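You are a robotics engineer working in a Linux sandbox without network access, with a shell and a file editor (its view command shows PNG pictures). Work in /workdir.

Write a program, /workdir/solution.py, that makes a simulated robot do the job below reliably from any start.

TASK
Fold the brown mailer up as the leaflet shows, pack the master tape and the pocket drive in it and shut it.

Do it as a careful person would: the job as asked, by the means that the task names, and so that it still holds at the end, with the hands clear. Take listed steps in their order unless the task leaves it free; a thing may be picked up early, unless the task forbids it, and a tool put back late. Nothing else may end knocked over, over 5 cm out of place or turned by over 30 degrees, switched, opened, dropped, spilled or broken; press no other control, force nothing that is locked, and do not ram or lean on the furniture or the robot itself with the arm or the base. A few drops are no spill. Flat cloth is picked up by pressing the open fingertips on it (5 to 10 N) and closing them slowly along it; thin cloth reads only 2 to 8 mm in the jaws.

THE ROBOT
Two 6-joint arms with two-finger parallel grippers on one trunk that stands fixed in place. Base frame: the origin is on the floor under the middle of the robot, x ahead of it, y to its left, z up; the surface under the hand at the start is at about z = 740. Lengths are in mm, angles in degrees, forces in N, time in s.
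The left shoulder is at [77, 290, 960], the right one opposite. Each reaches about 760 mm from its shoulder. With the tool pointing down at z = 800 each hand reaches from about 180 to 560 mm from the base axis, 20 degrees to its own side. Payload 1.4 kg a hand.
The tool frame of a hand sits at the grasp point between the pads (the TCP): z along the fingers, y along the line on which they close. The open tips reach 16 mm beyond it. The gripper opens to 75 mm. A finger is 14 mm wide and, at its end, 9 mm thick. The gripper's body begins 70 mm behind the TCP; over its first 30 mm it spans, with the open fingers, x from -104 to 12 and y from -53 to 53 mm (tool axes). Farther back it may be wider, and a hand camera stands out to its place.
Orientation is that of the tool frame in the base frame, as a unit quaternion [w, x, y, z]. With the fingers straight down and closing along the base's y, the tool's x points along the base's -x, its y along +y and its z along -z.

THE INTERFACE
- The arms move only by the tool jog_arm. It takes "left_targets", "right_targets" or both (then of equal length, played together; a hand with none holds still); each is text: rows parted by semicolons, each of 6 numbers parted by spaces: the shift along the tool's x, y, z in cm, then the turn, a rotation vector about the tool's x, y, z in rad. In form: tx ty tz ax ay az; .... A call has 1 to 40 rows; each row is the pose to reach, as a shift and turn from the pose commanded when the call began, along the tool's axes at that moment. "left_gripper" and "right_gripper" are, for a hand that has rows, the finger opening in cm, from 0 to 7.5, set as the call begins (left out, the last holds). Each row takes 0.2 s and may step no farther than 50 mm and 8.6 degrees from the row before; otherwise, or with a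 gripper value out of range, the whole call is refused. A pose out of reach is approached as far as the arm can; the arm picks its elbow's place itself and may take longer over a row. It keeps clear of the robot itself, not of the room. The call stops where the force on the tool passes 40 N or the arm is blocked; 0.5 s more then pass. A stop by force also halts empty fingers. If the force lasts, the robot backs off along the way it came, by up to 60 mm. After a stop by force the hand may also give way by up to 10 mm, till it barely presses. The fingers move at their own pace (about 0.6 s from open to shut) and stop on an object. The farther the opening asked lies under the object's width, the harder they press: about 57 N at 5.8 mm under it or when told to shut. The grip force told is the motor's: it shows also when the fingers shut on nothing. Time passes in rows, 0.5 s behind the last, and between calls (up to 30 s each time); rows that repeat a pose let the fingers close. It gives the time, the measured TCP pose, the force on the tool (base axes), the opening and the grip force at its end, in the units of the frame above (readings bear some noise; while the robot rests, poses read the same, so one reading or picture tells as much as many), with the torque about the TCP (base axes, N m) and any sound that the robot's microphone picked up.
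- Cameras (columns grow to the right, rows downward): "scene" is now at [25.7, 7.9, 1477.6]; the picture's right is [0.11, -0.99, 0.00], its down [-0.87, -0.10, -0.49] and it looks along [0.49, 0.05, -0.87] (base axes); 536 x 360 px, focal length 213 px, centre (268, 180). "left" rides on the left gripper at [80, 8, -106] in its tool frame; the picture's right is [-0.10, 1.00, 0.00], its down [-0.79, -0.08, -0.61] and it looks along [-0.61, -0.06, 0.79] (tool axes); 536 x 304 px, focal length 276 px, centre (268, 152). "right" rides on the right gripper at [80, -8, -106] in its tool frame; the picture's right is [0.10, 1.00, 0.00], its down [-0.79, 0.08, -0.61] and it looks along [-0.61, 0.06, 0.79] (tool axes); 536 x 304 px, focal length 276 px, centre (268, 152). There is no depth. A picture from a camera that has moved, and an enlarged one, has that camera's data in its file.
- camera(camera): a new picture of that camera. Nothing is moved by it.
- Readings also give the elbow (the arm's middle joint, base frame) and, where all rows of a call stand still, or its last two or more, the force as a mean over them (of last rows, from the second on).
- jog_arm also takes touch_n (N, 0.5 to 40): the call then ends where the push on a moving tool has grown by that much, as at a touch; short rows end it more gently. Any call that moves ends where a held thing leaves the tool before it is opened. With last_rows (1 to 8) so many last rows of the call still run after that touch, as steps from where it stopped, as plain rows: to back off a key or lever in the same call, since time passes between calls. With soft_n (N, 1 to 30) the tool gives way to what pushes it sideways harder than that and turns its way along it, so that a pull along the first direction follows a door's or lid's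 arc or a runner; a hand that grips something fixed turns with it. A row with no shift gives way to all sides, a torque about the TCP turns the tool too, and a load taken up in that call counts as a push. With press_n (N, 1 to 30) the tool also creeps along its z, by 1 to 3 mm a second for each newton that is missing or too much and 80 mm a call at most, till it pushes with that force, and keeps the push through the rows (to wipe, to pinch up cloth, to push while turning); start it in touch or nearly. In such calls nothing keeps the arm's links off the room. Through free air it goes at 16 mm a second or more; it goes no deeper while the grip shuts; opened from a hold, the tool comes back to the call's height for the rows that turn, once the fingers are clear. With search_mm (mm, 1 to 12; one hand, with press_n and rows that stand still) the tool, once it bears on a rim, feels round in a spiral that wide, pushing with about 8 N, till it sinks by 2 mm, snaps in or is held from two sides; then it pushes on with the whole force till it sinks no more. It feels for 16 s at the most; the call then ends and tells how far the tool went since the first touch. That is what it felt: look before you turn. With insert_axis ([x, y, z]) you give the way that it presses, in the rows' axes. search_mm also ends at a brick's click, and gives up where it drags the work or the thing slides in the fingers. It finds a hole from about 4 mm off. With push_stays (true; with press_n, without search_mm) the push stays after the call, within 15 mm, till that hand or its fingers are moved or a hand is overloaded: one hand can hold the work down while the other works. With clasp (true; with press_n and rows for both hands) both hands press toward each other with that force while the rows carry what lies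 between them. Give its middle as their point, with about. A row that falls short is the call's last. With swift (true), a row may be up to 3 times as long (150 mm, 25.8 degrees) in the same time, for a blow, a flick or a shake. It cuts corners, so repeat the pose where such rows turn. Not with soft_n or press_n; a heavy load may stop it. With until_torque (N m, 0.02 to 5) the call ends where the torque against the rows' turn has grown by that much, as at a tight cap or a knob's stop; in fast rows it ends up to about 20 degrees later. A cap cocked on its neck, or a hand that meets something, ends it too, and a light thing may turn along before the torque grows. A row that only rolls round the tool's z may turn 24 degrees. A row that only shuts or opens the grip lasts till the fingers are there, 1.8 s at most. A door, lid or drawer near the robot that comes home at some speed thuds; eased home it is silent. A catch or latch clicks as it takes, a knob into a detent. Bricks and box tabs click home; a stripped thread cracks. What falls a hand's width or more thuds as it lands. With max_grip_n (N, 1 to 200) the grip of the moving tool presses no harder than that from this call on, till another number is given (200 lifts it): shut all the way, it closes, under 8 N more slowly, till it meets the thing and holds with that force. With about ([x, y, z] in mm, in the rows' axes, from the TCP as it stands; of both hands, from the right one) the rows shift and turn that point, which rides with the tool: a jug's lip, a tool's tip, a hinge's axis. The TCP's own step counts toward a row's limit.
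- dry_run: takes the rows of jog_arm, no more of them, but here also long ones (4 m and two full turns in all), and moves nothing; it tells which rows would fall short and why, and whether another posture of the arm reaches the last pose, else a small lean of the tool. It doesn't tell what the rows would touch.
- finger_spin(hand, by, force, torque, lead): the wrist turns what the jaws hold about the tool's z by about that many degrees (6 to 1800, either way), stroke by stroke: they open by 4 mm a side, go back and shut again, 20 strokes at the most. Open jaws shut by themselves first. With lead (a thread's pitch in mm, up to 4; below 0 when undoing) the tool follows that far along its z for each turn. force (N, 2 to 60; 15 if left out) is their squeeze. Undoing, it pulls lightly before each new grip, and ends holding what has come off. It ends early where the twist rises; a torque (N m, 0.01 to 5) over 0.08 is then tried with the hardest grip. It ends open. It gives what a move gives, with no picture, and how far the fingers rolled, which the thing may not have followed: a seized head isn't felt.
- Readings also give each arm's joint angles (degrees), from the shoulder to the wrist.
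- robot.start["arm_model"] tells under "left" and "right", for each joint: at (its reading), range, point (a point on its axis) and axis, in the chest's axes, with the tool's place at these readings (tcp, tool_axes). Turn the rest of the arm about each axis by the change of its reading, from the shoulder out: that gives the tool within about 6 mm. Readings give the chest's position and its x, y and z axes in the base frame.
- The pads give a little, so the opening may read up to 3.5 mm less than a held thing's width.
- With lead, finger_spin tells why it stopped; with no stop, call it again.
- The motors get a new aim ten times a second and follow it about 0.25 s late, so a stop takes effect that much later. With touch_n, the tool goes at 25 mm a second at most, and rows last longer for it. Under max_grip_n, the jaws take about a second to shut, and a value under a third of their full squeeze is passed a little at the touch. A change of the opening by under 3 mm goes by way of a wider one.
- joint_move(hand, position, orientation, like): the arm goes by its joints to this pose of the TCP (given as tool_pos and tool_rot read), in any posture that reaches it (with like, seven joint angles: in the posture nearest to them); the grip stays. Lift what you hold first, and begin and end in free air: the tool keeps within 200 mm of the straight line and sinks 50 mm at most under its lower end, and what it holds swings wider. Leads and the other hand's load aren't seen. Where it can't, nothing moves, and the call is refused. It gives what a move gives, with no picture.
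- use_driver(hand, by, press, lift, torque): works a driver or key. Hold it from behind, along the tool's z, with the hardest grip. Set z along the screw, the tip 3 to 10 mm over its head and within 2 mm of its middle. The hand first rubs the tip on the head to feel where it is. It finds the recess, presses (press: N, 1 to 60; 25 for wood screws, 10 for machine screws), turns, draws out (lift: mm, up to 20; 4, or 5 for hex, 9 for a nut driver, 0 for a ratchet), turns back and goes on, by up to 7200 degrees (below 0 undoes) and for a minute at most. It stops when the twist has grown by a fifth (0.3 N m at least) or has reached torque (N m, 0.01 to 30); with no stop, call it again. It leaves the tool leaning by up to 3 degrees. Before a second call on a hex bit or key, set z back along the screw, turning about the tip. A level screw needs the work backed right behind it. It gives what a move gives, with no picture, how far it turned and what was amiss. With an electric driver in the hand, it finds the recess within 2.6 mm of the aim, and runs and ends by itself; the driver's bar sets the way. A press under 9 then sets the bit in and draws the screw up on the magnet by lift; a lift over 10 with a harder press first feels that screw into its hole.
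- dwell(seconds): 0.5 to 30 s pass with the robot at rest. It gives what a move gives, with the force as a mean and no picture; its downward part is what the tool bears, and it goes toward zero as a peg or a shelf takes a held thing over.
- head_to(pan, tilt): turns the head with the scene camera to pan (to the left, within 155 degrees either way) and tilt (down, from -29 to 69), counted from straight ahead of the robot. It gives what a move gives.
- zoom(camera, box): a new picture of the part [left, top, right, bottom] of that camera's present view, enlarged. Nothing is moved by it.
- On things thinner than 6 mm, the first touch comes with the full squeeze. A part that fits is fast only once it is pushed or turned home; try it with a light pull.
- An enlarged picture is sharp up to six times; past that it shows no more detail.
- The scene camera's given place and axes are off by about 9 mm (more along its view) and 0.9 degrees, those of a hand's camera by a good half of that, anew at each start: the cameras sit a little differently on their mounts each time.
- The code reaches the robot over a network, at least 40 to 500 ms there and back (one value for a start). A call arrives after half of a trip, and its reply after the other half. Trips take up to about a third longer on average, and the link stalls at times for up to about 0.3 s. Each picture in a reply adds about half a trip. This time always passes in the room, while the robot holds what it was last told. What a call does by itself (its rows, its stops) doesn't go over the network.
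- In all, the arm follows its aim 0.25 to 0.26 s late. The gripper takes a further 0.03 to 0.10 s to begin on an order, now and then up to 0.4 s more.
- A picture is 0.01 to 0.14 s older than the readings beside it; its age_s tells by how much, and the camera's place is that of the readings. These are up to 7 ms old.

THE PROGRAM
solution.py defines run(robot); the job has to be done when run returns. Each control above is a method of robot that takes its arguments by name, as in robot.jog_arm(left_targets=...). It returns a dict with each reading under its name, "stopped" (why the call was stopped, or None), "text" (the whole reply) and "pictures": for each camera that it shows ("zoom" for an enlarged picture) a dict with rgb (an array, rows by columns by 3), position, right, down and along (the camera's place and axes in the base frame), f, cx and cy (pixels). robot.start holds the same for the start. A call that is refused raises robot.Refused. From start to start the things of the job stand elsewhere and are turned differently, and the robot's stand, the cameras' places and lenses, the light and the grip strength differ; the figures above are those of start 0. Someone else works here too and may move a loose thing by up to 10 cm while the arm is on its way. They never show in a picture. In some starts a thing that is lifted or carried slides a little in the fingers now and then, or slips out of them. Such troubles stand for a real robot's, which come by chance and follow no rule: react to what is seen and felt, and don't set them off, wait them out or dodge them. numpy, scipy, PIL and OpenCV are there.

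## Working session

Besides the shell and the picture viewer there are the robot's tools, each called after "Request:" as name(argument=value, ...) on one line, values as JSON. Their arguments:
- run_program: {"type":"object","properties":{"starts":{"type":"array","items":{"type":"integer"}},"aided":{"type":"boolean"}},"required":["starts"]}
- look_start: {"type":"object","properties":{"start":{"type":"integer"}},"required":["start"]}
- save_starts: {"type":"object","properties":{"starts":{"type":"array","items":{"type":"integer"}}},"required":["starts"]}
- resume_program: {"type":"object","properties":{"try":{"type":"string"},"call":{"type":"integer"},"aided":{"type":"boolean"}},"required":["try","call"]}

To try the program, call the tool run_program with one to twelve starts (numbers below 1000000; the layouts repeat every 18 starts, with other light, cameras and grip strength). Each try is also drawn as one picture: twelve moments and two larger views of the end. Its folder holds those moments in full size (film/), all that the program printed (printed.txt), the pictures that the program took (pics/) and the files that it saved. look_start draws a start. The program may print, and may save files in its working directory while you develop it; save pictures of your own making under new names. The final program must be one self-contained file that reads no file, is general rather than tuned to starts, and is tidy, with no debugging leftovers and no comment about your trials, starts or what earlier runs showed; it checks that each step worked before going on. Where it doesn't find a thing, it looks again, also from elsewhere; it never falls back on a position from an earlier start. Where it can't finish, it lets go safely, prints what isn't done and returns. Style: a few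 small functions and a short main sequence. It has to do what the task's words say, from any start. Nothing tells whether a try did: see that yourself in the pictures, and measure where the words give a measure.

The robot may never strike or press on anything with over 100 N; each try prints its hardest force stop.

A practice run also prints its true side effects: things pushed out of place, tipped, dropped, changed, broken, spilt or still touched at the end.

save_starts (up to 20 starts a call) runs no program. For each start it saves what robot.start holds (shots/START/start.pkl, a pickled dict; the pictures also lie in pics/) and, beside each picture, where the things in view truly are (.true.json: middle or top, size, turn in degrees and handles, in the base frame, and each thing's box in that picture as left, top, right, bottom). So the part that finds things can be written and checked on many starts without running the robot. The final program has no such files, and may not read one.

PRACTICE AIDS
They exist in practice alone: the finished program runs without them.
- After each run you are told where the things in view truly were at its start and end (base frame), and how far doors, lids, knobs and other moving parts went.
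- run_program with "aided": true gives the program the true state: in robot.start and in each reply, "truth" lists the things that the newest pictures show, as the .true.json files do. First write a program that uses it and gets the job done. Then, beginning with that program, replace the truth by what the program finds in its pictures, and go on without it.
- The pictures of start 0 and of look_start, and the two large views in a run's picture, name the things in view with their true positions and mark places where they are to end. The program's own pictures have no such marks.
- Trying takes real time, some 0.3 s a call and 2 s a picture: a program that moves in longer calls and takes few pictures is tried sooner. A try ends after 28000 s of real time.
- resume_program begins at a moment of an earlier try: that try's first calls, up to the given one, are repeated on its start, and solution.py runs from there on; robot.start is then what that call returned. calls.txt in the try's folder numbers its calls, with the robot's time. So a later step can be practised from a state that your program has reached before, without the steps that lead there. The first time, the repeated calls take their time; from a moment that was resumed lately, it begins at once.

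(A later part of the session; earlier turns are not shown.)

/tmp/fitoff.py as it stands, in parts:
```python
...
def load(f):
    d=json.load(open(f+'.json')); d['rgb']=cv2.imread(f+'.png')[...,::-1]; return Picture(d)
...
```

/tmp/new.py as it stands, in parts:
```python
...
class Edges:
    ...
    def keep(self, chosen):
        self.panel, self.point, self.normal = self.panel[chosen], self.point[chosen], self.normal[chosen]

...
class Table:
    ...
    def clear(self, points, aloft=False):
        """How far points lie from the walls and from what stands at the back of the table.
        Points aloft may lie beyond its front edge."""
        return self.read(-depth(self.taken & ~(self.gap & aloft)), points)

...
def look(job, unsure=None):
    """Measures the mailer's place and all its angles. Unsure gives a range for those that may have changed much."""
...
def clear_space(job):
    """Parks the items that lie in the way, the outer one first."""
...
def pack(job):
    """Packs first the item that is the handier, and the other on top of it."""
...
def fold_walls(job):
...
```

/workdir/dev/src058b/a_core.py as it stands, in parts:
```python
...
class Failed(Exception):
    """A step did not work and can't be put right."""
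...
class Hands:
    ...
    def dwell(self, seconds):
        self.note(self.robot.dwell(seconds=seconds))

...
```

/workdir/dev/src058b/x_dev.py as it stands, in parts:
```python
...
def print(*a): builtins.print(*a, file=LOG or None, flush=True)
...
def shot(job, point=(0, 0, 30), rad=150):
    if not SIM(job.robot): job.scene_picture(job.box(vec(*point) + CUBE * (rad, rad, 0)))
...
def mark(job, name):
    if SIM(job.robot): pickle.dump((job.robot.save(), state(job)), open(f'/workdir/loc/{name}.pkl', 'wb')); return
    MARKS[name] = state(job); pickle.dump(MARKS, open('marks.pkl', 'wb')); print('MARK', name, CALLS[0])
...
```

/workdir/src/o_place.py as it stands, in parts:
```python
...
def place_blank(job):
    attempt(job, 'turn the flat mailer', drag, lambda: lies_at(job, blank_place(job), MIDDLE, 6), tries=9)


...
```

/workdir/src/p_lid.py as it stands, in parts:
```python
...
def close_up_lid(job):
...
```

```bash
cd /workdir; cat src/m_job.py; cat src/x_dev.py
```

```text
SHOULDER_PLATE = vec(20, 0, 850) + CUBE * (160, 400, 3)
HEAD_POSES = (0, 62), (0, 60), (8, 56), (-8, 66)


class Job:
    """The robot, and what it knows of the mailer."""

    def __init__(self, robot):
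        self.robot = robot
        self.hands = Hands(robot)
        self.box = Frame((380, 0, 740), turn(Z, -90))  # the mailer's frame; till it is found, only a frame to move the hands in
        self.angle = dict.fromkeys(list(PANELS)[1:], 0.)
        self.items = {}  # the frame under the middle of each item
        self.table = None
        self.gripping = set()  # the hands that grip the mailer
        self.scene = None  # the latest whole picture of the scene camera
        self.scene_mount = Frame()  # from where that camera is told to sit to where it does
        self.views = {side: [] for side in NAME}  # the hands' views of the flat blank

    def go(self, side, *way, **options):
        return self.hands.move({side: way}, self.box, **options)

    def both(self, ways, **options):
        return self.hands.move(ways, self.box, **options)

    def now(self, side):
        return self.box.inverse() @ self.hands.arm[side].true_pose()

    def scene_picture(self, around=None):
        """A picture of the whole scene, or one enlarged to show these points."""
        if around is None:
            picture = self.scene = Picture(self.hands.note(self.robot.camera(camera='scene'))['pictures']['scene'])
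        else:
            pixels, size = self.scene.project(self.scene.camera.inverse()(around)), vec(536, 360)
            half = size * np.clip(((pixels.max(axis=0) - pixels.min(axis=0)) / size).max(), 1 / 6, 1) / 2
            middle = np.clip((pixels.max(axis=0) + pixels.min(axis=0)) / 2, half, size - half)
            reply = self.robot.zoom(camera='scene', box=np.r_[middle - half, middle + half].tolist())
            picture = Picture(self.hands.note(reply)['pictures']['zoom'])
        picture.camera = picture.camera @ self.scene_mount
        picture.block([SHOULDER_PLATE, *self.hands.arm[1].parts(), *self.hands.arm[-1].parts()])
        return picture

    def hand_picture(self, side):
        arm = self.hands.arm[side]
        picture = Picture(self.hands.note(self.robot.camera(camera=arm.name))['pictures'][arm.name])
        picture.camera = arm.true_pose() @ arm.pose.inverse() @ picture.camera @ arm.mount
        picture.block(arm.fingers() + self.hands.arm[-side].parts())
        return picture

    def panels(self, box=None, angle=None):
        return [(box or self.box) @ frame for frame in panel_frames(angle or self.angle).values()]

    def close_up(self, margin=25, changes=({},)):
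        """An enlarged picture of the mailer, wide enough for it with each of these changes of its angles."""
        points = np.concatenate([self.box(corners({**self.angle, **change})) for change in changes])
        return self.scene_picture((points[:, None] + CUBE * (margin, margin, 0)).reshape(-1, 3))


def shifted(box, values):
    """The mailer's frame after a slide and a turn on the table."""
    return box @ Frame((values[0], values[1], 0), turn(Z, values[2]))


def look_for_blank(job):
    """Finds the flat blank anywhere on the table, and gives the close-up of it."""
    job.box = find_blank(job.scene_picture(), job.box.p[2])
    picture = job.close_up()
    values, edges = fit(picture, lambda v: picture.seen(job.panels(shifted(job.box, v))), np.zeros(3), vec(20, 20, 5), (14, 8, 4, 2))
    job.box = shifted(job.box, values)
    if (edges.weight > .25).mean() < .4:
        raise Failed('the flat mailer is not to be seen')
    return picture


VIEWS = [((40, -20, 130), 15, 0, 0), ((20, 0, 80), 35, 0, 0), ((40, -20, 90), 25, 0, 75),  # places and stances of a hand
         ((70, -60, 90), 0, 25, 30), ((90, -70, 80), 0, -12, -15)]


def view_blank(job, side):
    """Notes where a hand's camera truly is, by its picture of the flat blank."""
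    arm, picture = job.hands.arm[side], job.hand_picture(side)
    frames = picture.seen(job.panels())
    try:
        values = vec(0, 0, 0, *aim_camera(picture, frames))
        values, edges = fit(picture, lambda v: [nudge(v) @ f for f in frames], values, vec(15, 15, 15, 5, 5, 5), (20, 14, 10, 6, 3, 2))
    except Failed:
        return
    told = arm.true_pose().inverse() @ picture.camera @ arm.mount.inverse()
    found = (edges.weight > .25)
    say('view', side, len(found), found.mean().round(2), values)
    if found.sum() > 70 and found.mean() > .55:
        seen = job.box.inverse() @ picture.camera @ nudge(values).inverse()
        job.views[side].append((picture, arm.q - FLEX * arm.trail(), told, seen))


def calibrate(job):
    """Finds the errors of both arms' joints and of all three cameras' mounts from the views of the blank."""
    apex = vec(4.7, 39.9, 0) * [(1, 1, 1), (1, -1, 1)]
    tips = {}
    for side, views in job.views.items():
        if len(views) < 3:
            raise Failed('the %s hand does not see the mailer' % NAME[side])
        picture, _, told, _ = views[0]
        tips[side] = find_fingertips([view[0] for view in views], picture.project(told.inverse()(apex)))

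    def misses(values):
        box, rows = shifted(Frame(values[3] * Z) @ job.box, values), []
        for side, own in zip(NAME, values[4:].reshape(2, -1)):
            offset, mount, shift = np.split(own, (6, 12))
            for picture, q, told, seen in job.views[side]:
                hand_by_eye = box @ seen @ (told @ nudge(mount)).inverse()
                gap = (Frame(shift) @ job.hands.arm[side].links(q + np.radians(offset))[0]).inverse() @ hand_by_eye
                rows += [gap.p, 3 * np.degrees(rotvec(gap.R))]
            rows += list(2 * (picture.project((told @ nudge(mount)).inverse()(apex)) - tips[side]))
        return np.concatenate(rows)

    values, spread = np.zeros(34), np.r_[15, 15, 1.5, 2, [.6, .5, .6, 3, 2, 2, 4, 4, 6, .35, .35, .35, 12, 12, 5] * 2]
    for tolerance in (30, 8, 3):
        values = adjust(misses, values, spread, tolerance, .6)
    say('calibrated', values, 'rms', np.sqrt(np.mean(misses(values) ** 2)).round(2))
    for side, own in zip(NAME, values[4:].reshape(2, -1)):
        arm = job.hands.arm[side]
        arm.offset, arm.mount, arm.shift = np.radians(own[:6]), nudge(own[6:12]), own[12:]
        arm.aim = arm.true_pose()
    return shifted(Frame(values[3] * Z) @ job.box, values)


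def learn_errors(job):
    """Shows the flat blank to both hands' cameras, and sets the arms and the scene camera right by it."""
    before = job.box
    stand = Frame(np.clip(job.box(MIDDLE), (320, -60, 0), (400, 110, 2000)), turn(Z, -90))
    job.views = {side: [] for side in NAME}
    for side in NAME:
        for point, *stance in VIEWS:
            job.hands.move({side: [at(vec(*point) * (side, 1, 1), hand(side, *stance))] * 3}, stand, speed=200, grip=75)
            view_blank(job, side)
        make_way(job, side)
    make_way(job, *NAME, high=True)
    picture = look_for_blank(job)
    if before.gap(job.box)[0] > 3:
        raise Failed('the flat mailer does not lie still')
    frames, true_box = picture.seen(job.panels()), calibrate(job)
    edges = Edges(picture, frames)
    edges.match(frames, 2)
    job.box = true_box
    frames = picture.seen(job.panels())
    values = np.zeros(6)
    for tolerance in (30, 5, 1):
        values = adjust(lambda v: edges.misses([nudge(v) @ f for f in frames]), values, vec(7, 7, 10, .7, .7, .7), tolerance)
    job.scene_mount = job.scene_mount @ nudge(values).inverse()
    say('scene', values)


def round_lid(job, side, goal):
    """The way to a pose: over the top, if the lid stands in between."""
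    now = job.now(side)
    low, high = np.minimum(now.p, goal.p), np.maximum(now.p, goal.p)
    between = job.angle['back wall'] > 30 and low[1] < 0 and high[1] > 90 and low[2] < 240
    return [at((*pose.p[:2], 245), pose.R) for pose in (now, goal) if between] + [at(goal.p, goal.R)]


def make_way(job, *sides, high=False):
    """Takes hands out of the scene camera's sight of the mailer, or high up, of the whole table."""
    stand = job.box.inverse() @ Frame((380, 0, job.box.p[2]), turn(Z, -90))
    point, stance = (vec(275, -30, 330), (0, 50, 15)) if high else (vec(270, -70, 190), (20, 0, 30))
    goals = {side: Frame(point * (side, 1, 1), hand(side, *stance)) for side in sides}
    job.both({side: round_lid(job, side, stand @ goal) for side, goal in goals.items()}, speed=220)
    job.hands.recover()


def survey(job):
    """Finds the blank, learns the errors of the arms and cameras, and maps the table."""
    for pan, tilt in HEAD_POSES:
        job.hands.note(job.robot.head_to(pan=pan, tilt=tilt))
        try:
            make_way(job, *NAME, high=True)
            look_for_blank(job)
            make_way(job, *NAME)
            learn_errors(job)
            job.table = Table(job.scene_picture(), job.box)
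            return
        except Failed as failure:
            print('Setback:', failure)
            report(job, 'FAILED %s' % failure)
            trouble = failure
    raise trouble


def family(names):
    """The numbers of these panels and of all that hang on them."""
    names = set(names)
    for name, panel in PANELS.items():
        if panel[0] in names:
            names.add(name)
    return [i for i, name in enumerate(PANELS) if name in names]


def likely_places(job, picture, unsure, reach):
    """Slides and turns the model on the table. Gives the three places
    where the panels whose angles are known suit the picture best."""
    slides = np.mgrid[-reach:reach + 1:4, -reach:reach + 1:4].reshape(2, -1).T
    tried, best = [], []
    for yaw in np.arange(-(reach // 8), reach // 8 + 1) * 3:
        frames = [picture.seen(job.panels(shifted(job.box, (*slide, yaw)))) for slide in ((0, 0), (1, 0), (0, 1))]
        edges = Edges(picture, frames[0])
        edges.keep(~np.isin(edges.panel, family(unsure)))
        drift = np.stack([edges.pixels(f) - edges.pixels(frames[0]) for f in frames[1:]], axis=1)
        score = edges.score(frames[0], slides @ drift, 2.5).sum(axis=0)
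        tried += [(score[i], *slides[i], yaw) for i in score.argsort()[-30:]]
    for _, *place in sorted(tried, reverse=True):
        if all(np.abs(np.subtract(place, other))[:2].max() > 4 for other in best):
            best.append(place)
    return [shifted(job.box, place) for place in best[:3]]


def guesses(name, low, high):
    """The angles to try for a crease. Those of a side flap go together: it is either latched, or has sprung back."""
    if 'outer' not in name:
        return [{name: angle} for angle in np.arange(low, high + 1, 2 if name == 'back wall' else 4)]
    shapes = [(outer, bend, bend) for outer in range(low, high + 1, 6) for bend in range(0, outer + 25, 8)]
    return [dict(zip(side_parts(1 if 'right' in name else -1), shape)) for shape in (*shapes, (90, 90, 90))]


def search_angle(job, picture, choices, unsure):
    """Keeps the choice of angles that suits the picture best."""
    def merit(choice):
        frames = picture.seen(job.panels(angle={**job.angle, **choice}))
        edges = Edges(picture, frames)
        edges.keep(~np.isin(edges.panel, family(unsure)))
        return (edges.score(frames, np.linspace(-2, 2, 3)[:, None] * edges.normal[:, None], 1.2).max(axis=1) - .5).sum()
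    job.angle.update(max(choices, key=merit))


def look(job, unsure=None):
    """Measures the mailer's place and all its angles. Unsure gives a range for those that may have changed much."""
    unsure, known, results = unsure or {}, (job.box, job.angle), [(0, None, None)]
    for reach in 24, 112:
        picture = job.close_up(reach + 20, [{name: ends[i] for name, ends in unsure.items()} for i in (0, 1)])
        for box in likely_places(job, picture, unsure, reach):
            job.box, job.angle = box, dict(known[1])
            with suppress(Failed):
                results.append((measure(job, picture, unsure), job.box, job.angle))
                job.fit = results[-1][0]; looked(job, picture)
            job.box, job.angle = known
            share, box, angle = max(results, key=lambda result: result[0])
            if share > .84:
                break
        if share > .7:
            break
    if share < .55:
        raise Failed('the mailer is not to be made out')
    job.box, job.angle = box, angle


def look_well(job, unsure=None):
    """Looks at the mailer; if need be again, with the hands high up and the head turned."""
    for pan, tilt in HEAD_POSES[1:]:
        with suppress(Failed):
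            return look(job, unsure)
        make_way(job, *NAME, high=True)
        job.hands.note(job.robot.head_to(pan=pan, tilt=tilt))
        job.scene_picture()
    look(job, unsure)


def measure(job, picture, unsure):
    """Fits the model to a picture, and gives the share of its edges that are found."""
    for i, (name, ends) in enumerate(unsure.items()):
        search_angle(job, picture, guesses(name, *ends), list(unsure)[i + 1:])
    names, start = list(job.angle), vec(*job.angle.values())

    def frames_for(values):
        return picture.seen(job.panels(shifted(job.box, values), dict(zip(names, start + values[3:]))))
    spread = np.r_[4, 4, 2, np.where(np.abs(start) > 3, 5., 1.5)]
    values, edges = fit(picture, frames_for, np.zeros(len(spread)), spread, (8, 5, 3))
    job.box, job.angle = shifted(job.box, values), dict(zip(names, start + values[3:]))
    job.angle['front wall'] = min(job.angle['front wall'], 90)  # it never rests leaning in
    return (edges.weight > .25).mean()


# ---- development helpers (truth based)
import pickle
np.set_printoptions(precision=1, suppress=True, linewidth=200)
TRUTH, MARGIN, MARKS, CALLS = {}, {}, {}, [0]
def SIM(r): return type(r).__name__ == 'Sim'
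import builtins
def print(*a): builtins.print(*a, file=LOG or None, flush=True)
LOG = None
VAR = 0
def say(*a): print(*a)
def ini(n): return ''.join(w[0] for w in n.split())
_note = Hands.note
def _dev_note(self, reply):
    CALLS[0] += 1
    for t in TRUTH.values(): t['old'] = 1
    for t in reply.get('truth') or []:
        TRUTH[t['name'].replace('brown mailer ', '')] = dict(t)
    self.last = reply if 'time_s' in reply else getattr(self, 'last', {})
    if reply.get('stopped'): print('STOPPED', reply['stopped'])
    if LOG and not reply.get('pictures'): open('replies.txt', 'a').write('#%d sent %s\n%s\n' % (CALLS[0], [a.sent(-TIP * Z).round() for a in self.arm.values()], reply['text']))
    for line in reply['text'].split('\n'):
        if not line.startswith(('time_s', 'left_', 'right_', 'chest', 'head pan', 'stops so', 'stopped', 'picture', 'left joints allow', 'right joints allow')) and line.strip() and not reply.get('pictures'): print('  TEXT#%d' % CALLS[0], line[:330])
    return _note(self, reply)
Hands.note = _dev_note
def _dev_check(self, arm, q, miss):
    m = np.degrees(np.minimum(q - arm.limits[0], arm.limits[1] - q))
    if miss > 1 and miss >= MARGIN.get(arm.name, (0,))[0]: MARGIN[arm.name] = (round(miss), np.degrees(q).round().astype(int).tolist())
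    if miss > 25: raise Failed('a pose is out of reach of the %s hand' % arm.name)
Hands.check = _dev_check
_loaded = Arm.loaded
def _dev_loaded(self, pose, push, q):
    out = _loaded(self, pose, push, q); t = np.degrees(self.forward(out[1])[1][:3].T @ push / 1000 / STIFFNESS)
    if np.abs(t).max() > 13.5: MARGIN['trail ' + self.name] = max(MARGIN.get('trail ' + self.name, 0), round(float(np.abs(t).max()), 1))
    return out
Arm.loaded = _dev_loaded
def tru(k):
    for n, t in TRUTH.items():
        if ini(n) == k and 'now' in t: return ('%.1f%s' if k.endswith('wt') else '%.0f%s') % (t['now'], '?' if 'old' in t else '')
    return '-'
def report(job, tag, names='', *sides):
    m = TRUTH.get('brown mailer'); r = job.robot
    s = '%-9s #%d t=%.0f ' % (tag, CALLS[0], job.hands.last.get('time_s', 0))
    if m: s += 'box %s %.0f/%s%s ' % (np.round(m['centre']).astype(int), m['yaw'], m['tilt'], '?' if 'old' in m else '')
    s += ' '.join('%s=%s' % (k, tru(k)) for k in names.split())
    for side in sides:
        a = job.hands.arm[side]; s += ' %s %s F %s op %.1f' % (a.name[0].upper(), job.now(side).p, job.box.R.T @ a.force(), a.opening)
        if tag.startswith(('rock', 'stroke')): s += ' g %s lean %.1f' % (job.hands.last.get(a.name + '_grasp_force'), np.degrees(np.arcsin(job.now(side).R[2, 1])))
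    if MARGIN: s += ' LIMIT %s' % MARGIN; MARGIN.clear()
    if SIM(r):
        if getattr(r, 'guard', (99,))[0] < 25: s += ' GUARD %.0f %s' % r.guard
        r.guard = (99, '')
        if r.hits: s += ' HITS ' + ', '.join('%s|%s %.0f' % (*k, v) for k, v in r.hits.items()); r.hits = {}
        if getattr(r, 'near', 0): s += ' NEAR ' + ' '.join('%s|%s' % k + ('' if k[0][2:] == 'f' else ':%.0f' % v) for k, v in sorted(r.near.items())); r.near = {}
        if getattr(r, 'showc', 0): s += ' C ' + ', '.join('%s|%s %.1f' % (*k, v) for k, v in r.contacts().items())
        if getattr(r, 'auto', 0): r.snap(tag)
    if not (SIM(r) and getattr(r, 'quiet', 0)): print(s)
def looked(job, picture=None):
    m = TRUTH.get('brown mailer')
    s = 'look      #%d fit %.2f box %s %.1f' % (CALLS[0], job.fit, job.box.p, job.box.yaw)
    if m and 'old' not in m: job.off = vec(*(job.box.p[:2] - m['centre'][:2]), job.box.p[2] - 740)
    if m: s += ' err %s %.1f tilt %s' % (job.box.p[:2] - m['centre'][:2], wrap(job.box.yaw - m['yaw']), m['tilt'])
    if not (SIM(job.robot) and getattr(job.robot, 'quiet', 0)): print(s, ' '.join('%s=%.0f(%s)' % (ini(n), a, tru(ini(n))) for n, a in job.angle.items() if abs(a) > 4))
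    if picture is not None:
        frames = picture.seen(job.panels()); im = np.uint8(picture.rgb[..., ::-1] * (.8 + .2 * picture.free[..., None]))
        for u, v in Edges(picture, frames).pixels(frames): im[int(round(v)) % 360, int(round(u)) % 536] = (0, 255, 0)
        cv2.imwrite('look%03d.png' % CALLS[0], im)
        pickle.dump((picture.rgb.astype(np.uint8), picture.free.astype(np.uint8), picture.camera.p, picture.camera.R, picture.f, picture.centre, job.box.p, job.box.R, job.angle, {k: dict(v) for k, v in TRUTH.items()}), open('look%03d.pkl' % CALLS[0], 'wb'))
_hinit = Hands.__init__
def _dev_init(self, robot):
    robot.start.setdefault('arm_model', MODEL)
    robot.start.setdefault('chest position', [0, 0, 960]); robot.start.setdefault('chest axes', np.eye(3))
    global LOG
    if not SIM(robot): LOG = open('log.txt', 'w')
    _hinit(self, robot); self.last = robot.start
Hands.__init__ = _dev_init
def shot(job, point=(0, 0, 30), rad=150):
    if not SIM(job.robot): job.scene_picture(job.box(vec(*point) + CUBE * (rad, rad, 0)))
def hshot(job, side):
    if not SIM(job.robot): keep(job, job.hand_picture(side), 'hand')
def _pack(v): return ('F', v.p.tolist(), v.R.tolist()) if isinstance(v, Frame) else ('A', v.tolist()) if isinstance(v, np.ndarray) else ('D', {k: _pack(x) for k, x in v.items()}) if isinstance(v, dict) else ('V', float(v) if isinstance(v, np.floating) else v)
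def _unpack(v): return Frame(*v[1:]) if v[0] == 'F' else np.array(v[1]) if v[0] == 'A' else {k: _unpack(x) for k, x in v[1].items()} if v[0] == 'D' else v[1]
def state(job):
    return _pack(dict(calls=CALLS[0], job={k: v for k, v in vars(job).items() if k not in ('robot', 'hands', 'scene', 'views', 'gripping', 'table')},
                      scene=job.scene and dict(camera=job.scene.camera, f=job.scene.f, centre=job.scene.centre),
                      arms={s: {k: getattr(a, k) for k in ('sent', 'aim', 'push', 'offset', 'shift', 'mount')} for s, a in job.hands.arm.items()}))
def mark(job, name):
    if SIM(job.robot): pickle.dump((job.robot.save(), state(job)), open(f'/workdir/loc/{name}.pkl', 'wb')); return
    MARKS[name] = state(job); pickle.dump(MARKS, open('marks.pkl', 'wb')); print('MARK', name, CALLS[0])
def resumed(robot, st):
    job = Job(robot); st = _unpack(st); vars(job).update(st['job']); CALLS[0] = st['calls']
    for s, d in st['arms'].items(): vars(job.hands.arm[s]).update(d)
    if st['scene']: job.scene = Picture.__new__(Picture); vars(job.scene).update(st['scene'])
    return job
def saw(job, picture, name, score, item):
    t = TRUTH.get(name); s = 'saw       #%d %s %.2f %s %.0f' % (CALLS[0], name, score, item.p, item.yaw)
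    if t: s += ' err %s %.0f tilt %s%s' % (item.p[:2] - t['centre'][:2], wrap(2 * (item.yaw - t['yaw'])) / 2, t['tilt'], '?' if 'old' in t else '')
    print(s); keep(job, picture, 'item')
def keep(job, picture, tag):
    if not SIM(job.robot): pickle.dump((picture.rgb.astype(np.uint8), picture.free.astype(np.uint8), picture.camera.p, picture.camera.R, picture.f, picture.centre, job.box.p, job.box.R, job.angle, {k: dict(v) for k, v in TRUTH.items()}), open('%s%03d.pkl' % (tag, CALLS[0]), 'wb'))
def start_up(robot):
    if STATE: return resumed(robot, STATE)
    if SIM(robot): return resume(robot, os.environ['M']) if 'M' in os.environ else fresh(robot)
    job = Job(robot)
    survey(job)
    look(job); keep(job, job.scene, 'scene')
    pickle.dump(vars(job.table), open('table.pkl', 'wb'))
    return job
def run(robot):
    job = None
    try: job = start_up(robot); main(job); print('DONE')
    except (Failed, robot.Refused) as e:
        print('GAVE UP', type(e).__name__, e)
        if job: withdraw(job)
```

```bash
cd /workdir; cat > dev/m18.py <<'EOF'
_report, ABORT = report, []
def report(job, tag, *a):
    _report(job, tag, *a)
    if tag in ABORT: ABORT.clear(); raise Failed('test')
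_search = search_angle
def search_angle(job, picture, choices, unsure):
    _search(job, picture, choices, unsure)
    if unsure == ['tuck flap']: keep(job, picture, 'side')
def main(job):
    k = int(job.robot.start['left_tool_pos'][0] * 10) % 6
    if k < 3: ABORT.append('open')
    if k == 3: ABORT.append('lid 48')
    clear_space(job)
    place_blank(job)
    mark(job, 'placed')
    fold_walls(job)
    pack(job)
    mark(job, 'packed')
    close_up_lid(job)
    job.hands.dwell(10); look(job); report(job, 'end', 'fw bw l tf llw rlw'); shot(job, rad=110)
EOF
cat src/a_core.py | sed -n 1,280p
```

```text
"""Fold the brown mailer, pack the master tape and the pocket drive, and shut it.

Lengths are in mm, angles in degrees and forces in N. The mailer's frame has its origin on the table
under the middle of its floor, X along its length, Y toward the lid and Z up. A side is +1 (right) or -1.
"""
import re
from contextlib import suppress

import cv2
import numpy as np
from scipy.spatial.transform import Rotation

X, Y, Z = np.eye(3)
NAME = {1: 'right', -1: 'left'}
STIFFNESS = np.array([80, 80, 80, 10, 10, 10.])  # of the joints, N m per rad
FLEX = .055  # a loaded link gives way by this share of its joint's trail, and the readings don't show it
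CUBE = np.mgrid[-1:2:2, -1:2:2, -1:2:2].reshape(3, -1).T
JOINTS = [0, 1, 3, 4, 5, 6]  # the third of the seven readings is no real joint
TIP = 16.  # the fingertips lie this far beyond the TCP


class Failed(Exception):
    """A step did not work and can't be put right."""


def vec(*values):
    return np.array(values, float)


def turn(axis, degrees=None):
    """The rotation about an axis, or the one given by a rotation vector in rad."""
    axis = np.asarray(axis, float)
    return cv2.Rodrigues(axis if degrees is None else axis * np.radians(degrees))[0]


def rotvec(R):
    return Rotation.from_matrix(R).as_rotvec()


def wrap(degrees):
    return (degrees + 180) % 360 - 180


def sin(degrees):
    return np.sin(np.radians(degrees))


def cos(degrees):
    return np.cos(np.radians(degrees))


def hand(side, out=0, near=0, roll=0):
    """A hand pointing down with its camera toward the mailer's front, then rolled (camera outward)
    and leant outward and toward the front."""
    lean = turn(np.radians([near, side * out, 0]))
    return lean @ turn(Z, side * roll) @ np.array([-Y, -X, -Z]).T


class Frame:
    """A place and a rotation."""

    def __init__(self, p=(0, 0, 0), R=np.eye(3)):
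        self.p, self.R = np.array(p, float), np.array(R, float)

    def __call__(self, points):
        return np.asarray(points, float) @ self.R.T + self.p

    def __matmul__(self, other):
        return Frame(self(other.p), self.R @ other.R)

    def inverse(self):
        return Frame(-self.R.T @ self.p, self.R.T)

    def toward(self, other, share):
        return Frame(self.p + (other.p - self.p) * share, self.R @ turn(rotvec(self.R.T @ other.R) * share))

    def gap(self, other):
        return np.linalg.norm(self.p - other.p), np.degrees(np.linalg.norm(rotvec(self.R.T @ other.R)))

    @property
    def yaw(self):
        return np.degrees(np.arctan2(self.R[1, 0], self.R[0, 0]))


class Arm:
    """One arm's kinematics. Its poses are those of the point between the fingertips."""

    def __init__(self, side, reading, model):
        self.side, self.name = side, NAME[side]
        chest = Frame(reading['chest position'], np.array(reading['chest axes']).T)
        self.at = np.radians(model['at'])[JOINTS]
        self.limits = np.radians(np.add(model['range'], (.5, -.5)))[JOINTS].T
        self.limits[0, 2] = np.radians(25)  # a straight elbow might flip over
        self.points = chest(model['point'])[JOINTS]
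        axes = (np.array(model['axis']) @ chest.R.T)[JOINTS]
        self.axes = axes / np.linalg.norm(axes, axis=1)[:, None]
        tool = Rotation.from_matrix(np.array(model['tool_axes']).T).as_matrix()
        self.home = chest @ Frame(model['tcp'], tool) @ Frame(TIP * Z)
        self.offset = np.zeros(6)  # from the joints' readings to their true angles
        self.shift = np.zeros(3)  # from where the arm is told to stand to where it does
        self.mount = Frame()  # from where the hand's camera is told to sit to where it does
        self.read(reading)
        self.settle()

    def read(self, reading):
        w, x, y, z = reading[self.name + '_tool_rot']
        self.pose = Frame(reading[self.name + '_tool_pos'], Rotation.from_quat([x, y, z, w]).as_matrix()) @ Frame(TIP * Z)
        self.q = self.solve(self.pose, np.radians(reading[self.name + '_joint angles'])[JOINTS])[0]
        self.opening = reading[self.name + '_opening']

    def settle(self):
        """Takes the present pose as what the motors were last told."""
        self.sent = self.pose
        self.aim, self.push = self.true_pose(), np.zeros(3)

    def links(self, q):
        """The pose at these joint angles, and a point and the axis of each joint."""
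        link, points, axes = Frame(), [], []
        for point, axis, angle in zip(self.points, self.axes, q - self.at):
            points.append(link(point))
            axes.append(link.R @ axis)
            R = turn(axis * angle)
            link = link @ Frame(point - R @ point, R)
        return link @ self.home, np.array(points), np.array(axes)

    def forward(self, q):
        """The pose and the Jacobian at these joint angles."""
        pose, points, axes = self.links(q)
        return pose, np.vstack([np.cross(axes, pose.p - points).T, axes.T])

    def solve(self, pose, q):
        """The joint angles near q for a pose, and by how much they miss it. At a joint's limit the hand's rotation gives way first."""
        weight = vec(1, 1, 1, 40, 40, 40)
        for _ in range(40):
            now, J = self.forward(q)
            miss, J = weight * np.r_[pose.p - now.p, rotvec(pose.R @ now.R.T)], J * weight[:, None]
            for _ in range(2):
                step = np.linalg.solve(J.T @ J + (4 + 20 * np.linalg.norm(miss)) * np.eye(6), J.T @ miss)
                J = J * ~((q <= self.limits[0]) & (step < 0) | (q >= self.limits[1]) & (step > 0))
            q = np.clip(q + step, *self.limits)
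            if np.abs(step).max() < 1e-4:
                break
        return q, np.linalg.norm(miss)

    def loaded(self, pose, push, q):
        """What to tell the soft joints so that they push with a force at a true pose."""
        q, miss = self.solve(Frame(-self.shift) @ pose, q)
        trail = self.forward(q)[1][:3].T @ push / 1000 / STIFFNESS
        return self.links(np.clip(q - self.offset + (1 + FLEX) * trail, *self.limits))[0], q, miss

    def trail(self):
        return self.solve(self.sent, self.q)[0] - self.q

    def force(self):
        """The force with which the fingertips push, from how far the joints trail."""
        weight = vec(1, 1, 1, 6, 6, 6)
        lever = self.forward(self.q)[1][:3].T * weight[:, None] / 1000
        return np.linalg.lstsq(lever, STIFFNESS * self.trail() * weight, rcond=None)[0]

    def true_pose(self):
        return Frame(self.shift) @ self.links(self.q + self.offset - FLEX * self.trail())[0]

    def fingers(self):
        """Points whose hulls cover the fingers and the palm."""
        pose = self.true_pose()
        corners = (7, -6, 8), (7, 8, 8), (-12, -6, 6), (-12, 8, 6), (16, -6, -75), (16, 32, -75), (-70, -6, -60), (-70, 32, -60)
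        return [pose([(x, side * (self.opening / 2 + y), z) for x, y, z in corners]) for side in NAME] \
            + [pose((-45, 0, -88) + CUBE * (60, 75, 12))]

    def parts(self):
        """Points whose hulls cover the whole arm."""
        pose, joints = self.true_pose(), self.links(self.q + self.offset)[1] + self.shift
        rods = [(joints[1], joints[2], 48), (joints[2], joints[3], 40), (joints[3], joints[4], 48),
                (joints[4], pose((-44, 0, -120)), 36), (pose((0, 0, -135)), pose((85, 0, -128)), 18)]
        return self.fingers() + [np.r_[a + CUBE * radius, b + CUBE * radius] for a, b, radius in rods]


def at(point, R, push=(0, 0, 0)):
    """A waypoint: where the fingertips go, how the hand stands and with what force it pushes."""
    return Frame(point, R), np.array(push, float)


class Hands:
    """Moves both arms along waypoints."""

    def __init__(self, robot):
        self.robot = robot
        self.arm = {side: Arm(side, robot.start, robot.start['arm_model'][name]) for side, name in NAME.items()}
        self.clicks = 0
        self.lost = True  # whether the motors' aim may differ from what they were last told

    def note(self, reply):
        if 'left_tool_pos' in reply:
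            for arm in self.arm.values():
                arm.read(reply)
        self.clicks += 'click' in reply['text']
        return reply

    def plan(self, arm, way, frame, speed):
        """Rows (told pose, meant pose, force) through the waypoints."""
        rows, q, last, last_push, told = [], arm.q, arm.aim, arm.push, arm.sent
        for pose, push in way:
            pose, push = frame @ pose, frame.R @ push
            shift, angle = last.gap(pose)
            count = max(shift / (speed / 5), angle / 6.5, np.linalg.norm(push - last_push) / 5, .1)
            for share in np.linspace(0, 1, int(np.ceil(count)) + 1)[1:]:
                meant, force = last.toward(pose, share), last_push + (push - last_push) * share
                before, (target, q, miss) = q, arm.loaded(meant, force, q)
                if miss > 25:
                    raise Failed('a pose is out of reach of the %s hand' % arm.name)
                shift, angle = told.gap(target)
                parts = int(max(shift / 42, angle / 8, np.abs(q - before).max() / .16)) + 1
                rows += [(told.toward(target, (i + 1) / parts), meant, force) for i in range(parts)]
                told = target
            last, last_push = pose, push
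        return rows

    def move(self, ways, frame=Frame(), speed=100, grip=None):
        """Takes the hands through their waypoints together."""
        rows = {side: self.plan(self.arm[side], way, frame, speed) for side, way in ways.items()}
        count = max(len(r) for r in rows.values())
        rows = {side: [r[i * len(r) // count] for i in range(count)] for side, r in rows.items()}
        first, lack = 0, 0
        while first < count:
            reply = self.jog({side: own[first:first + 40] for side, own in rows.items()}, grip)
            short = re.search(r'row (\d+):.*short by ([\d.]+) mm', reply['text'])  # such a row is its call's last
            last = min(count, first + (int(short[1]) if short else 40))
            for side, own in rows.items():
                arm = self.arm[side]
                arm.sent, arm.aim, arm.push = own[last - 1]
            if reply['stopped']:
                return self.go_on(reply['stopped'], {side: own[first:] for side, own in rows.items()}, speed)
            first, lack = last, lack + (float(short[2]) + 1 if short else 0)
            self.lost |= lack > 0
            if lack > 20 and first < count:
                raise Failed('a move fell short')

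    def jog(self, rows, grip):
        call = {}
        for side, own in rows.items():
            arm = self.arm[side]
            steps = [(arm.sent @ Frame(-TIP * Z)).inverse() @ row[0] @ Frame(-TIP * Z) for row in own]
            call[arm.name + '_targets'] = '; '.join('%.3f %.3f %.3f %.5f %.5f %.5f' % (*s.p / 10, *rotvec(s.R)) for s in steps)
            if grip is not None:
                call[arm.name + '_gripper'] = grip / 10
        return self.note(self.robot.jog_arm(**call))

    def go_on(self, why, rows, speed):
        """After a stop both arms go slack. A move that stopped only because card slid from the fingers is taken up again."""
        ways = {side: [(arm.aim, arm.push)] for side, arm in self.arm.items()}
        for arm in self.arm.values():
            arm.settle()
        self.lost = True
        row = re.search(r'row (\d+).*left the tool', why)
        if not row:
            raise Failed('a move was stopped')
        self.move({**ways, **{side: [r[1:] for r in own[int(row[1]) - 1:]] for side, own in rows.items()}}, speed=speed)

    def grip(self, side, opening, force=200):
        """Opens or shuts the fingers while the hand stands still, and gives the opening that they come to."""
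        call = {NAME[side] + '_targets': '0 0 0 0 0 0', NAME[side] + '_gripper': opening / 10}
        reply = self.note(self.robot.jog_arm(**call, max_grip_n=force))
        if reply['stopped']:
            self.go_on(reply['stopped'], {}, 100)
        return self.arm[side].opening

    def dwell(self, seconds):
        self.note(self.robot.dwell(seconds=seconds))

    def recover(self):
        """Tells both arms anew where to be, in the base frame. They must be in free air."""
        for arm in self.arm.values() if self.lost else ():
            tcp = arm.sent @ Frame(-TIP * Z)
            x, y, z, w = Rotation.from_matrix(tcp.R).as_quat().tolist()
            like = np.insert(np.degrees(arm.q), 2, 0).tolist()
            with suppress(self.robot.Refused):
                self.note(self.robot.joint_move(hand=arm.name, position=tcp.p.tolist(), orientation=[w, x, y, z], like=like))
        self.lost = False
```

```bash
cd /workdir; for d in runs/059_start1009 ; do grep -vE '^(view|saw|  TEXT)' $d/log.txt | cut -c1-210 | sed -n 1,70p; done; python3 -c "
import json;d=json.load(open('dev/true_poses.json'));print(d)" | cut -c1-1500
```

```text
calibrated [-0.5 -0.6 -1.2  0.8  0.1 -0.1  0.5  1.8  1.5  4.7  2.3  0.6 -5.  -0.2  0.  -0.2  1.7 -1.8 -2.1 -0.  -0.4  0.2 -0.  -2.2 -1.3  3.3 -1.2  6.9 -0.1  0.  -0.2 -2.1  1.5 -2.7] rms 0.69
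scene [-1.4 -0.9 12.2 -0.  -0.2 -0.8]
look      #34 fit 0.94 box [292.1 111.8 740.8] 177.9 err [-3.9 -1.2] -0.1 tilt 0 
slid pocket drive #42 t=95 box [296 113 742] 178/0  R [-52.  462.6  14.9] F [-0.   1.6 -5.7] op 0.0
look      #45 fit 0.94 box [293.2 111.9 740.8] 178.0 err [-2.8 -1.1] 0.0 tilt 0 
dragged   #53 t=122 box [289  83 742] -145/0  R [-44.7 193.4   3.8] F [-2.5  0.1 -5.8] op 0.0 L [-107.6  -33.4    4.2] F [ 1.9 -1.7 -5.5] op 0.0
look      #56 fit 0.97 box [285.7  82.6 740.8] -144.6 err [-3.3 -0.4] 0.4 tilt 0 
dragged   #59 t=139 box [275 125 742] -104/0  R [ 65.1 158.7   4.5] F [-2.7  0.7 -6.3] op 0.0 L [-149.    21.8    2.9] F [-1.5 -2.9 -3.2] op 0.0
look      #62 fit 0.98 box [271.9 124.3 740.8] -104.5 err [-3.1 -0.7] -0.5 tilt 0 fw=-4(0)
dragged   #65 t=156 box [271 100 742] -67/0  R [109.4  74.2   4. ] F [-1.1  2.8 -6.2] op 0.0 L [-95.   83.6   3.6] F [-0.8 -2.1 -6.2] op 0.0
look      #68 fit 0.98 box [268.1 100.  740.8] -67.3 err [-2.9  0. ] -0.3 tilt 0 fw=-4(0?)
dragged   #71 t=171 box [324  25 742] -39/0  R [130.1  -8.1   3.3] F [ 2.2  1.5 -5.9] op 0.0 L [-67.3 156.1   4.2] F [ 0.3 -2.3 -5.6] op 0.0
look      #74 fit 0.98 box [319.6  26.2 740.8] -39.6 err [-4.4  1.2] -0.6 tilt 0 fw=-5(0?)
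MARK placed 74
touch     #80 t=191 box [324  25 741] -39/0 fw=0 R [  27.8 -124.8   -3. ] F [-0.4  8.1 -3.8] op 0.0 L [-0.3 21.8  5.1] F [ -0.3  -3.1 -17.4] op 0.0
lift      #81 t=194 box [325  26 741] -39/0 fw=42 R [  29.  -108.    38.1] F [0.2 8.  0.2] op 0.0 L [-0.5 22.7  5. ] F [ -0.3  -3.3 -17.4] op 0.0
look      #85 fit 0.97 box [320.6  26.2 740.8] -39.0 err [-4.4  0.2] -1.0 tilt 0 fw=20(17?) bw=-4(0)
over      #91 t=228 box [325  26 741] -38/0 fw=146 l=0 llw=0 R [ 27.9 -14.1  28.8] F [ -0.4   6.3 -10.1] op 0.0 L [-7. 63.  5.] F [ -0.3  -2.4 -14.5] op 0.0
rest      #92 t=231 box [325  26 741] -38/0 fw=86 l=0 llw=0 R [ 24.4 -87.9  79.3] F [ 0.4 -0.6  1.3] op 0.0 L [-7.2 62.8  5. ] F [ -0.4  -2.4 -14.5] op 0.0
look      #95 fit 0.97 box [321.3  26.5 740.8] -39.0 err [-3.7  0.5] -1.0 tilt 0 fw=85(86?) bw=-5(-0) lbe=-4(0)
look      #99 fit 0.98 box [321.6  26.  740.8] -38.8 err [-3.4  0. ] -0.8 tilt 0 fw=85(86) lbe=-6(0)
touch     #102 t=255 box [325  26 741] -38/0 bw=0 L [-88.1 201.4  -1.8] F [ 1.5 -6.2 -3.7] op 0.0 R [-18.1   5.2   4.4] F [ -0.3   3.8 -17.5] op 0.0
lift      #103 t=259 box [325  26 741] -38/0 bw=4 L [-82.3 118.6 112.8] F [ 0.2 -0.2  0.9] op 0.0 R [-18.1   5.2   4.4] F [ -0.3   3.8 -17.5] op 0.0
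look      #106 fit 0.98 box [321.8  26.2 740.8] -38.9 err [-3.2  0.2] -0.9 tilt 0 fw=85(86) lbe=-7(0)
touch     #109 t=270 box [325  26 741] -38/0 bw=3 L [-86.9 201.9  -1.9] F [ 1.5 -6.3 -3.9] op 0.0 R [-18.    5.    4.4] F [ -0.4   3.9 -17.5] op 0.0
lift      #110 t=273 box [325  26 741] -38/0 bw=7 L [-83.6 133.  115.9] F [ 0.8 -3.3 -1.2] op 0.0 R [-18.    5.    4.4] F [ -0.4   3.9 -17.5] op 0.0
look      #113 fit 0.92 box [321.9  26.4 740.8] -39.1 err [-3.1  0.4] -1.1 tilt 0 fw=85(86) bw=5(10) lbe=-8(0) low=-5(0)
touch     #116 t=284 box [325  26 741] -38/0 bw=5 L [-87.1 202.1  -1.5] F [ 1.4 -6.1 -3.8] op 0.0 R [-17.8   4.8   4.4] F [ -0.4   3.8 -17.5] op 0.0
lift      #117 t=288 box [325  26 741] -38/0 bw=43 L [-86.8 143.9 115.2] F [ 1.5 -5.3 -0.6] op 0.0 R [-17.7   4.7   4.4] F [ -0.4   3.8 -17.5] op 0.0
look      #120 fit 0.92 box [322.2  26.4 740.8] -39.1 err [-2.8  0.4] -1.1 tilt 0 fw=85(86) bw=6(12) lbe=-10(0) low=-5(0)
over      #127 t=316 box [330  28 741] -40/0 bw=13? l=14 llw=28 L [-109.3  -67.    77.3] F [ 2.9  2.5 -4.2] op 0.0 R [143.5   1.4   3.1] F [  0.2   0.6 -17.3] op 0.0
rest      #128 t=319 box [330  28 742] -40/0 bw=53 l=2 llw=20 L [-93.5 129.  154.2] F [-1.1 -0.3  1.6] op 0.0 R [143.5   1.4   3.2] F [  0.2   0.6 -17.3] op 0.0
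look      #132 fit 0.94 box [324.6  27.4 740.8] -41.3 err [-4.4  1.4] -0.3 tilt 0 fw=85(86?) bw=58(54) lfe=-7(-9?) lbe=-6(0) llw=20(20)
over      #138 t=349 box [329  26 742] -41/0 bw=54? l=8 llw=35 L [-96.8 -50.6  74.6] F [ 0.2 -0.2 -1.3] op 0.0 R [143.7  -0.2   3. ] F [  0.2   0.5 -17.3] op 0.0
rest      #139 t=352 box [329  26 742] -41/0 bw=78 l=4 llw=28 L [-92.9 127.7 154.9] F [-0.8 -0.3  1.1] op 0.0 R [143.7  -0.2   3. ] F [  0.2   0.5 -17.3] op 0.0
look      #143 fit 0.96 box [324.   25.8 740.8] -41.5 err [-4.   0.8] -0.5 tilt 0 fw=86(86?) bw=80(78) lfe=-7(-9?) llw=28(28)
MARK back 143
carried   #149 t=373 box [391  27 743] -89/1  L [-28.4 -52.7  37.2] F [-0.  -0.3 -0.6] op 2.4
look      #155 fit 0.95 box [385.7  28.4 740.8] -89.5 err [-5.3  0.4] -0.5 tilt 0 fw=86(86?) bw=78(75?) rfe=-9(-9) lfe=-8(-9) llw=29(28)
grip      #160 t=392 box [388  26 742] -90/0 fw=90 L [-47.9 -54.4  36. ] F [ -0.4   0.1 -16.3] op 2.4
ear       #163 t=403 box [355  59 742] -89/0 rbe=39 fw=96 bw=75 R [53.8 42.1 31.6] F [-0.8  0.5 -0.7] op 0.0 L [-80.7 -87.4   5.3] F [-1.  -0.3 -2.1] op 2.3
rest      #164 t=405 box [355  59 742] -89/0 rbe=39 fw=96 bw=77 R [122.9  15.1  88. ] F [ 0.9 -0.5  0.9] op 0.0 L [-80.7 -87.6   5.3] F [-0.9 -0.3 -2.2] op 2.3
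ear       #167 t=419 box [358  65 742] -87/0 rfe=-6 fw=97 bw=76 R [ 50.2 -42.3  12.9] F [-0.   0.1 -0.3] op 0.0 L [-83.3 -87.1   5.3] F [-0.7 -0.2 -2.8] op 2.3
rest      #168 t=421 box [358  65 742] -87/0 rfe=-6 fw=97 bw=76 R [120.9 -17.1  81.4] F [ 1.6 -0.8  2.5] op 0.0 L [-83.2 -86.9   5.3] F [-0.8 -0.2 -2.7] op 2.3
look      #174 fit 0.85 box [359.9  60.1 740.8] -88.8 err [-4.1 -2.9] -0.8 tilt 0 fw=86(86) bw=77(75?) rfe=95(-6?) rbe=48(39?) lfe=-6(-6) llw=27(27)
carried   #180 t=443 box [391  30 743] -90/1  L [-29.3 -52.9  38.3] F [ 0.1 -0.  -0.7] op 2.1
look      #186 fit 0.90 box [386.2  28.5 740.8] -90.0 err [-4.8 -1.5] 0.0 tilt 0 fw=86(86?) bw=76(73?) rfe=94(-6) rbe=46(39?) rlw=-6(0) lfe=-6(-6) llw=27(27)
grip      #191 t=462 box [388  29 742] -91/0 fw=90 L [-49.6 -53.2  36.5] F [ -0.4   0.3 -16.4] op 2.4
ear       #194 t=474 box [389  29 742] -91/0 rbe=142 fw=90 bw=62 R [60.8 37.7 23.5] F [-3.1  1.3 -0.9] op 0.0 L [-50.  -52.9  36.4] F [ -0.3   0.2 -16.4] op 2.4
rest      #195 t=475 box [389  29 742] -91/0 rbe=81 fw=91 bw=64 R [123.8  19.3  90.7] F [ 0.2 -0.2  0.6] op 0.0 L [-50.  -52.9  36.4] F [ -0.3   0.2 -16.3] op 2.4
look      #201 fit 0.91 box [383.9  28.1 740.8] -91.2 err [-5.1 -0.9] -0.2 tilt 0 fw=86(86?) bw=67(64?) rbe=85(81?) rlw=-9(0) lfe=-6(-6) llw=27(27)
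grip      #206 t=497 box [387  28 742] -92/0 fw=90 L [-49.7 -52.5  35. ] F [ -0.5   0.  -16.2] op 2.4
ear       #209 t=509 box [389  29 742] -91/0 rfe=169 fw=90 bw=64 R [ 53.3 -29.8  16.3] F [-2.1 -1.1 -1.5] op 0.0 L [-50.  -52.2  34.7] F [ -0.4   0.  -16.2] op 2.4
rest      #210 t=511 box [389  29 742] -91/0 rfe=98 fw=90 bw=64 R [123.1 -15.6  81.3] F [ 1.1 -0.7  2. ] op 0.0 L [-50.  -52.2  34.7] F [ -0.4   0.  -16.2] op 2.4
look      #216 fit 0.91 box [384.2  27.8 740.8] -91.3 err [-4.8 -1.2] -0.3 tilt 0 fw=86(86?) bw=67(64?) rfe=102(98?) rbe=85(81?) rlw=-9(0) lfe=-6(-6) llw=27(27)
grip      #221 t=532 box [387  30 742] -90/0 fw=91 R [ 50.1 -52.7  34.5] F [ -0.7   0.5 -16.2] op 2.2
ear       #224 t=543 box [388  29 742] -91/0 lbe=141 fw=91 bw=65 L [-60.7  41.7  26.9] F [ 2.8  1.2 -0.8] op 0.0 R [ 50.4 -52.7  34.4] F [ -0.7   0.4 -16.2] op 2.2
rest      #225 t=544 box [388  29 742] -91/0 lbe=80 fw=91 bw=66 L [-122.4   21.3   96.7] F [-0.4 -0.5  0.4] op 0.0 R [ 50.4 -52.7  34.4] F [ -0.7   0.4 -16.2] op 2.2
ear       #228 t=558 box [389  29 742] -91/0 lfe=170 fw=91 bw=66 L [-52.  -30.5  15.9] F [ 1.3 -1.3 -0.9] op 0.0 R [ 50.8 -52.4  34.4] F [ -0.7   0.4 -16.3] op 2.2
rest      #229 t=561 box [389  29 742] -91/0 lfe=98 fw=91 bw=66 L [-122.2  -16.9   81.8] F [-1.2 -0.7  1.9] op 0.0 R [ 50.8 -52.4  34.4] F [ -0.7   0.4 -16.3] op 2.2
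look      #235 fit 0.92 box [384.   27.7 740.8] -91.6 err [-5.  -1.3] -0.6 tilt 0 fw=86(87?) bw=69(66?) rfe=102(98) rbe=85(81?) rlw=-9(0) lfe=99(98) lbe=81(80) llw=27(27)
MARK ears 235
held      #240 t=583 box [394  22 742] -89/0 fw=86 bw=84 l=5 L [-57.8  59.4  86.8] F [ -1.4  -0.5 -14.9] op 2.3
look      #241 fit 0.94 box [388.7  23.3 740.8] -89.3 err [-5.3  1.3] -0.3 tilt 0 fw=86(86) bw=88(83) rfe=99(98?) rbe=82(81) rlw=-6(0) lfe=101(98) lbe=83(80) llw=27(-2)
touch     #244 t=592 box [393  23 742] -89/0 row=1 R [218.8 -26.1  -2.7] F [-6.5  0.1 -3.9] op 0.0 L [-59.7  57.4  86.8] F [ -1.5  -0.5 -14.8] op 2.3
lift      #245 t=595 box [392  24 741] -90/0 row=40 R [164.8 -28.6  95.5] F [-2.2  0.2  0.9] op 0.0 L [-60.1  57.6  86.8] F [ -1.4  -0.5 -14.8] op 2.3
look      #248 fit 0.95 box [387.7  25.3 740.8] -90.3 err [-4.3  1.3] -0.3 tilt 0 fw=86(86) bw=87(83) rfe=98(97?) rbe=81(81) rlw=-5(0) row=11(13?) lfe=102(98) lbe=84(80) llw=27(-1)
roll 63 22 #250 t=609 box [392  24 742] -90/0 row=71 rwt=8.1 riw=7 fw=86? bw=82 l=7 llw=-1 R [149.9 -10.4  95.3] F [-0.6 -0.4  0.4] op 61.8
roll 90 71 #251 t=611 box [391  25 741] -91/0 row=91 rwt=54.3 riw=13 fw=86 bw=82 l=7 llw=-0 R [ 83.1 -10.7  71.8] F [-1.6  0.2 -3.2] op 61.8
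roll 90 152 #252 t=613 box [391  25 742] -91/0 row=90 rwt=85.8 riw=76 fw=86 bw=83 l=6 llw=-0 R [ 96.3 -14.7  23.8] F [ 1.6 -0.6 -1.1] op 61.9
[[475.7440996486274, 82.98276938864741, -15.586955835231183], [296.2678934832918, 112.92561635718256, 177.83911126793552], [424.67060669031355, 170.38548094167538, -146.19629374114527], [310.6611279116389, 95.60023547892737, 53.71589365870635], [279.57153080653177, 91.5930700425466, -73.35474507340952], [426.37126385894203, 33.77151920054927, -124.44901699215187], [357.10414296169625, 152.58251601517506, -126.42764575807442], [436.1469430531079, 99.24397324694895, 4.355937886404232], [328.0266468502496, -67.64442429985786, -125.54618450569906], [417.38125733585645, 42.72140398725752, -104.16222935966867], [430.24042927416906, 67.76457576151006, -70.26720839970955], [358.0361661125371, 8.875387570030266, -102.51154722652863], [378.0906749245212, 2.200551487076215, -79.73029173988468], [320.1299163181875, -24.906651299932935, -100.7952903177542], [363.4478948968227, 100.5077085948048, 27.529631966086253], [367.37722795520176, 123.02741410625758, -21.772389250628354], [253.92708707423634, -24.25843668404566, -52.81170227391769], [396.91201603244883, 154.13164764900472, -116.2885081441572]]
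```

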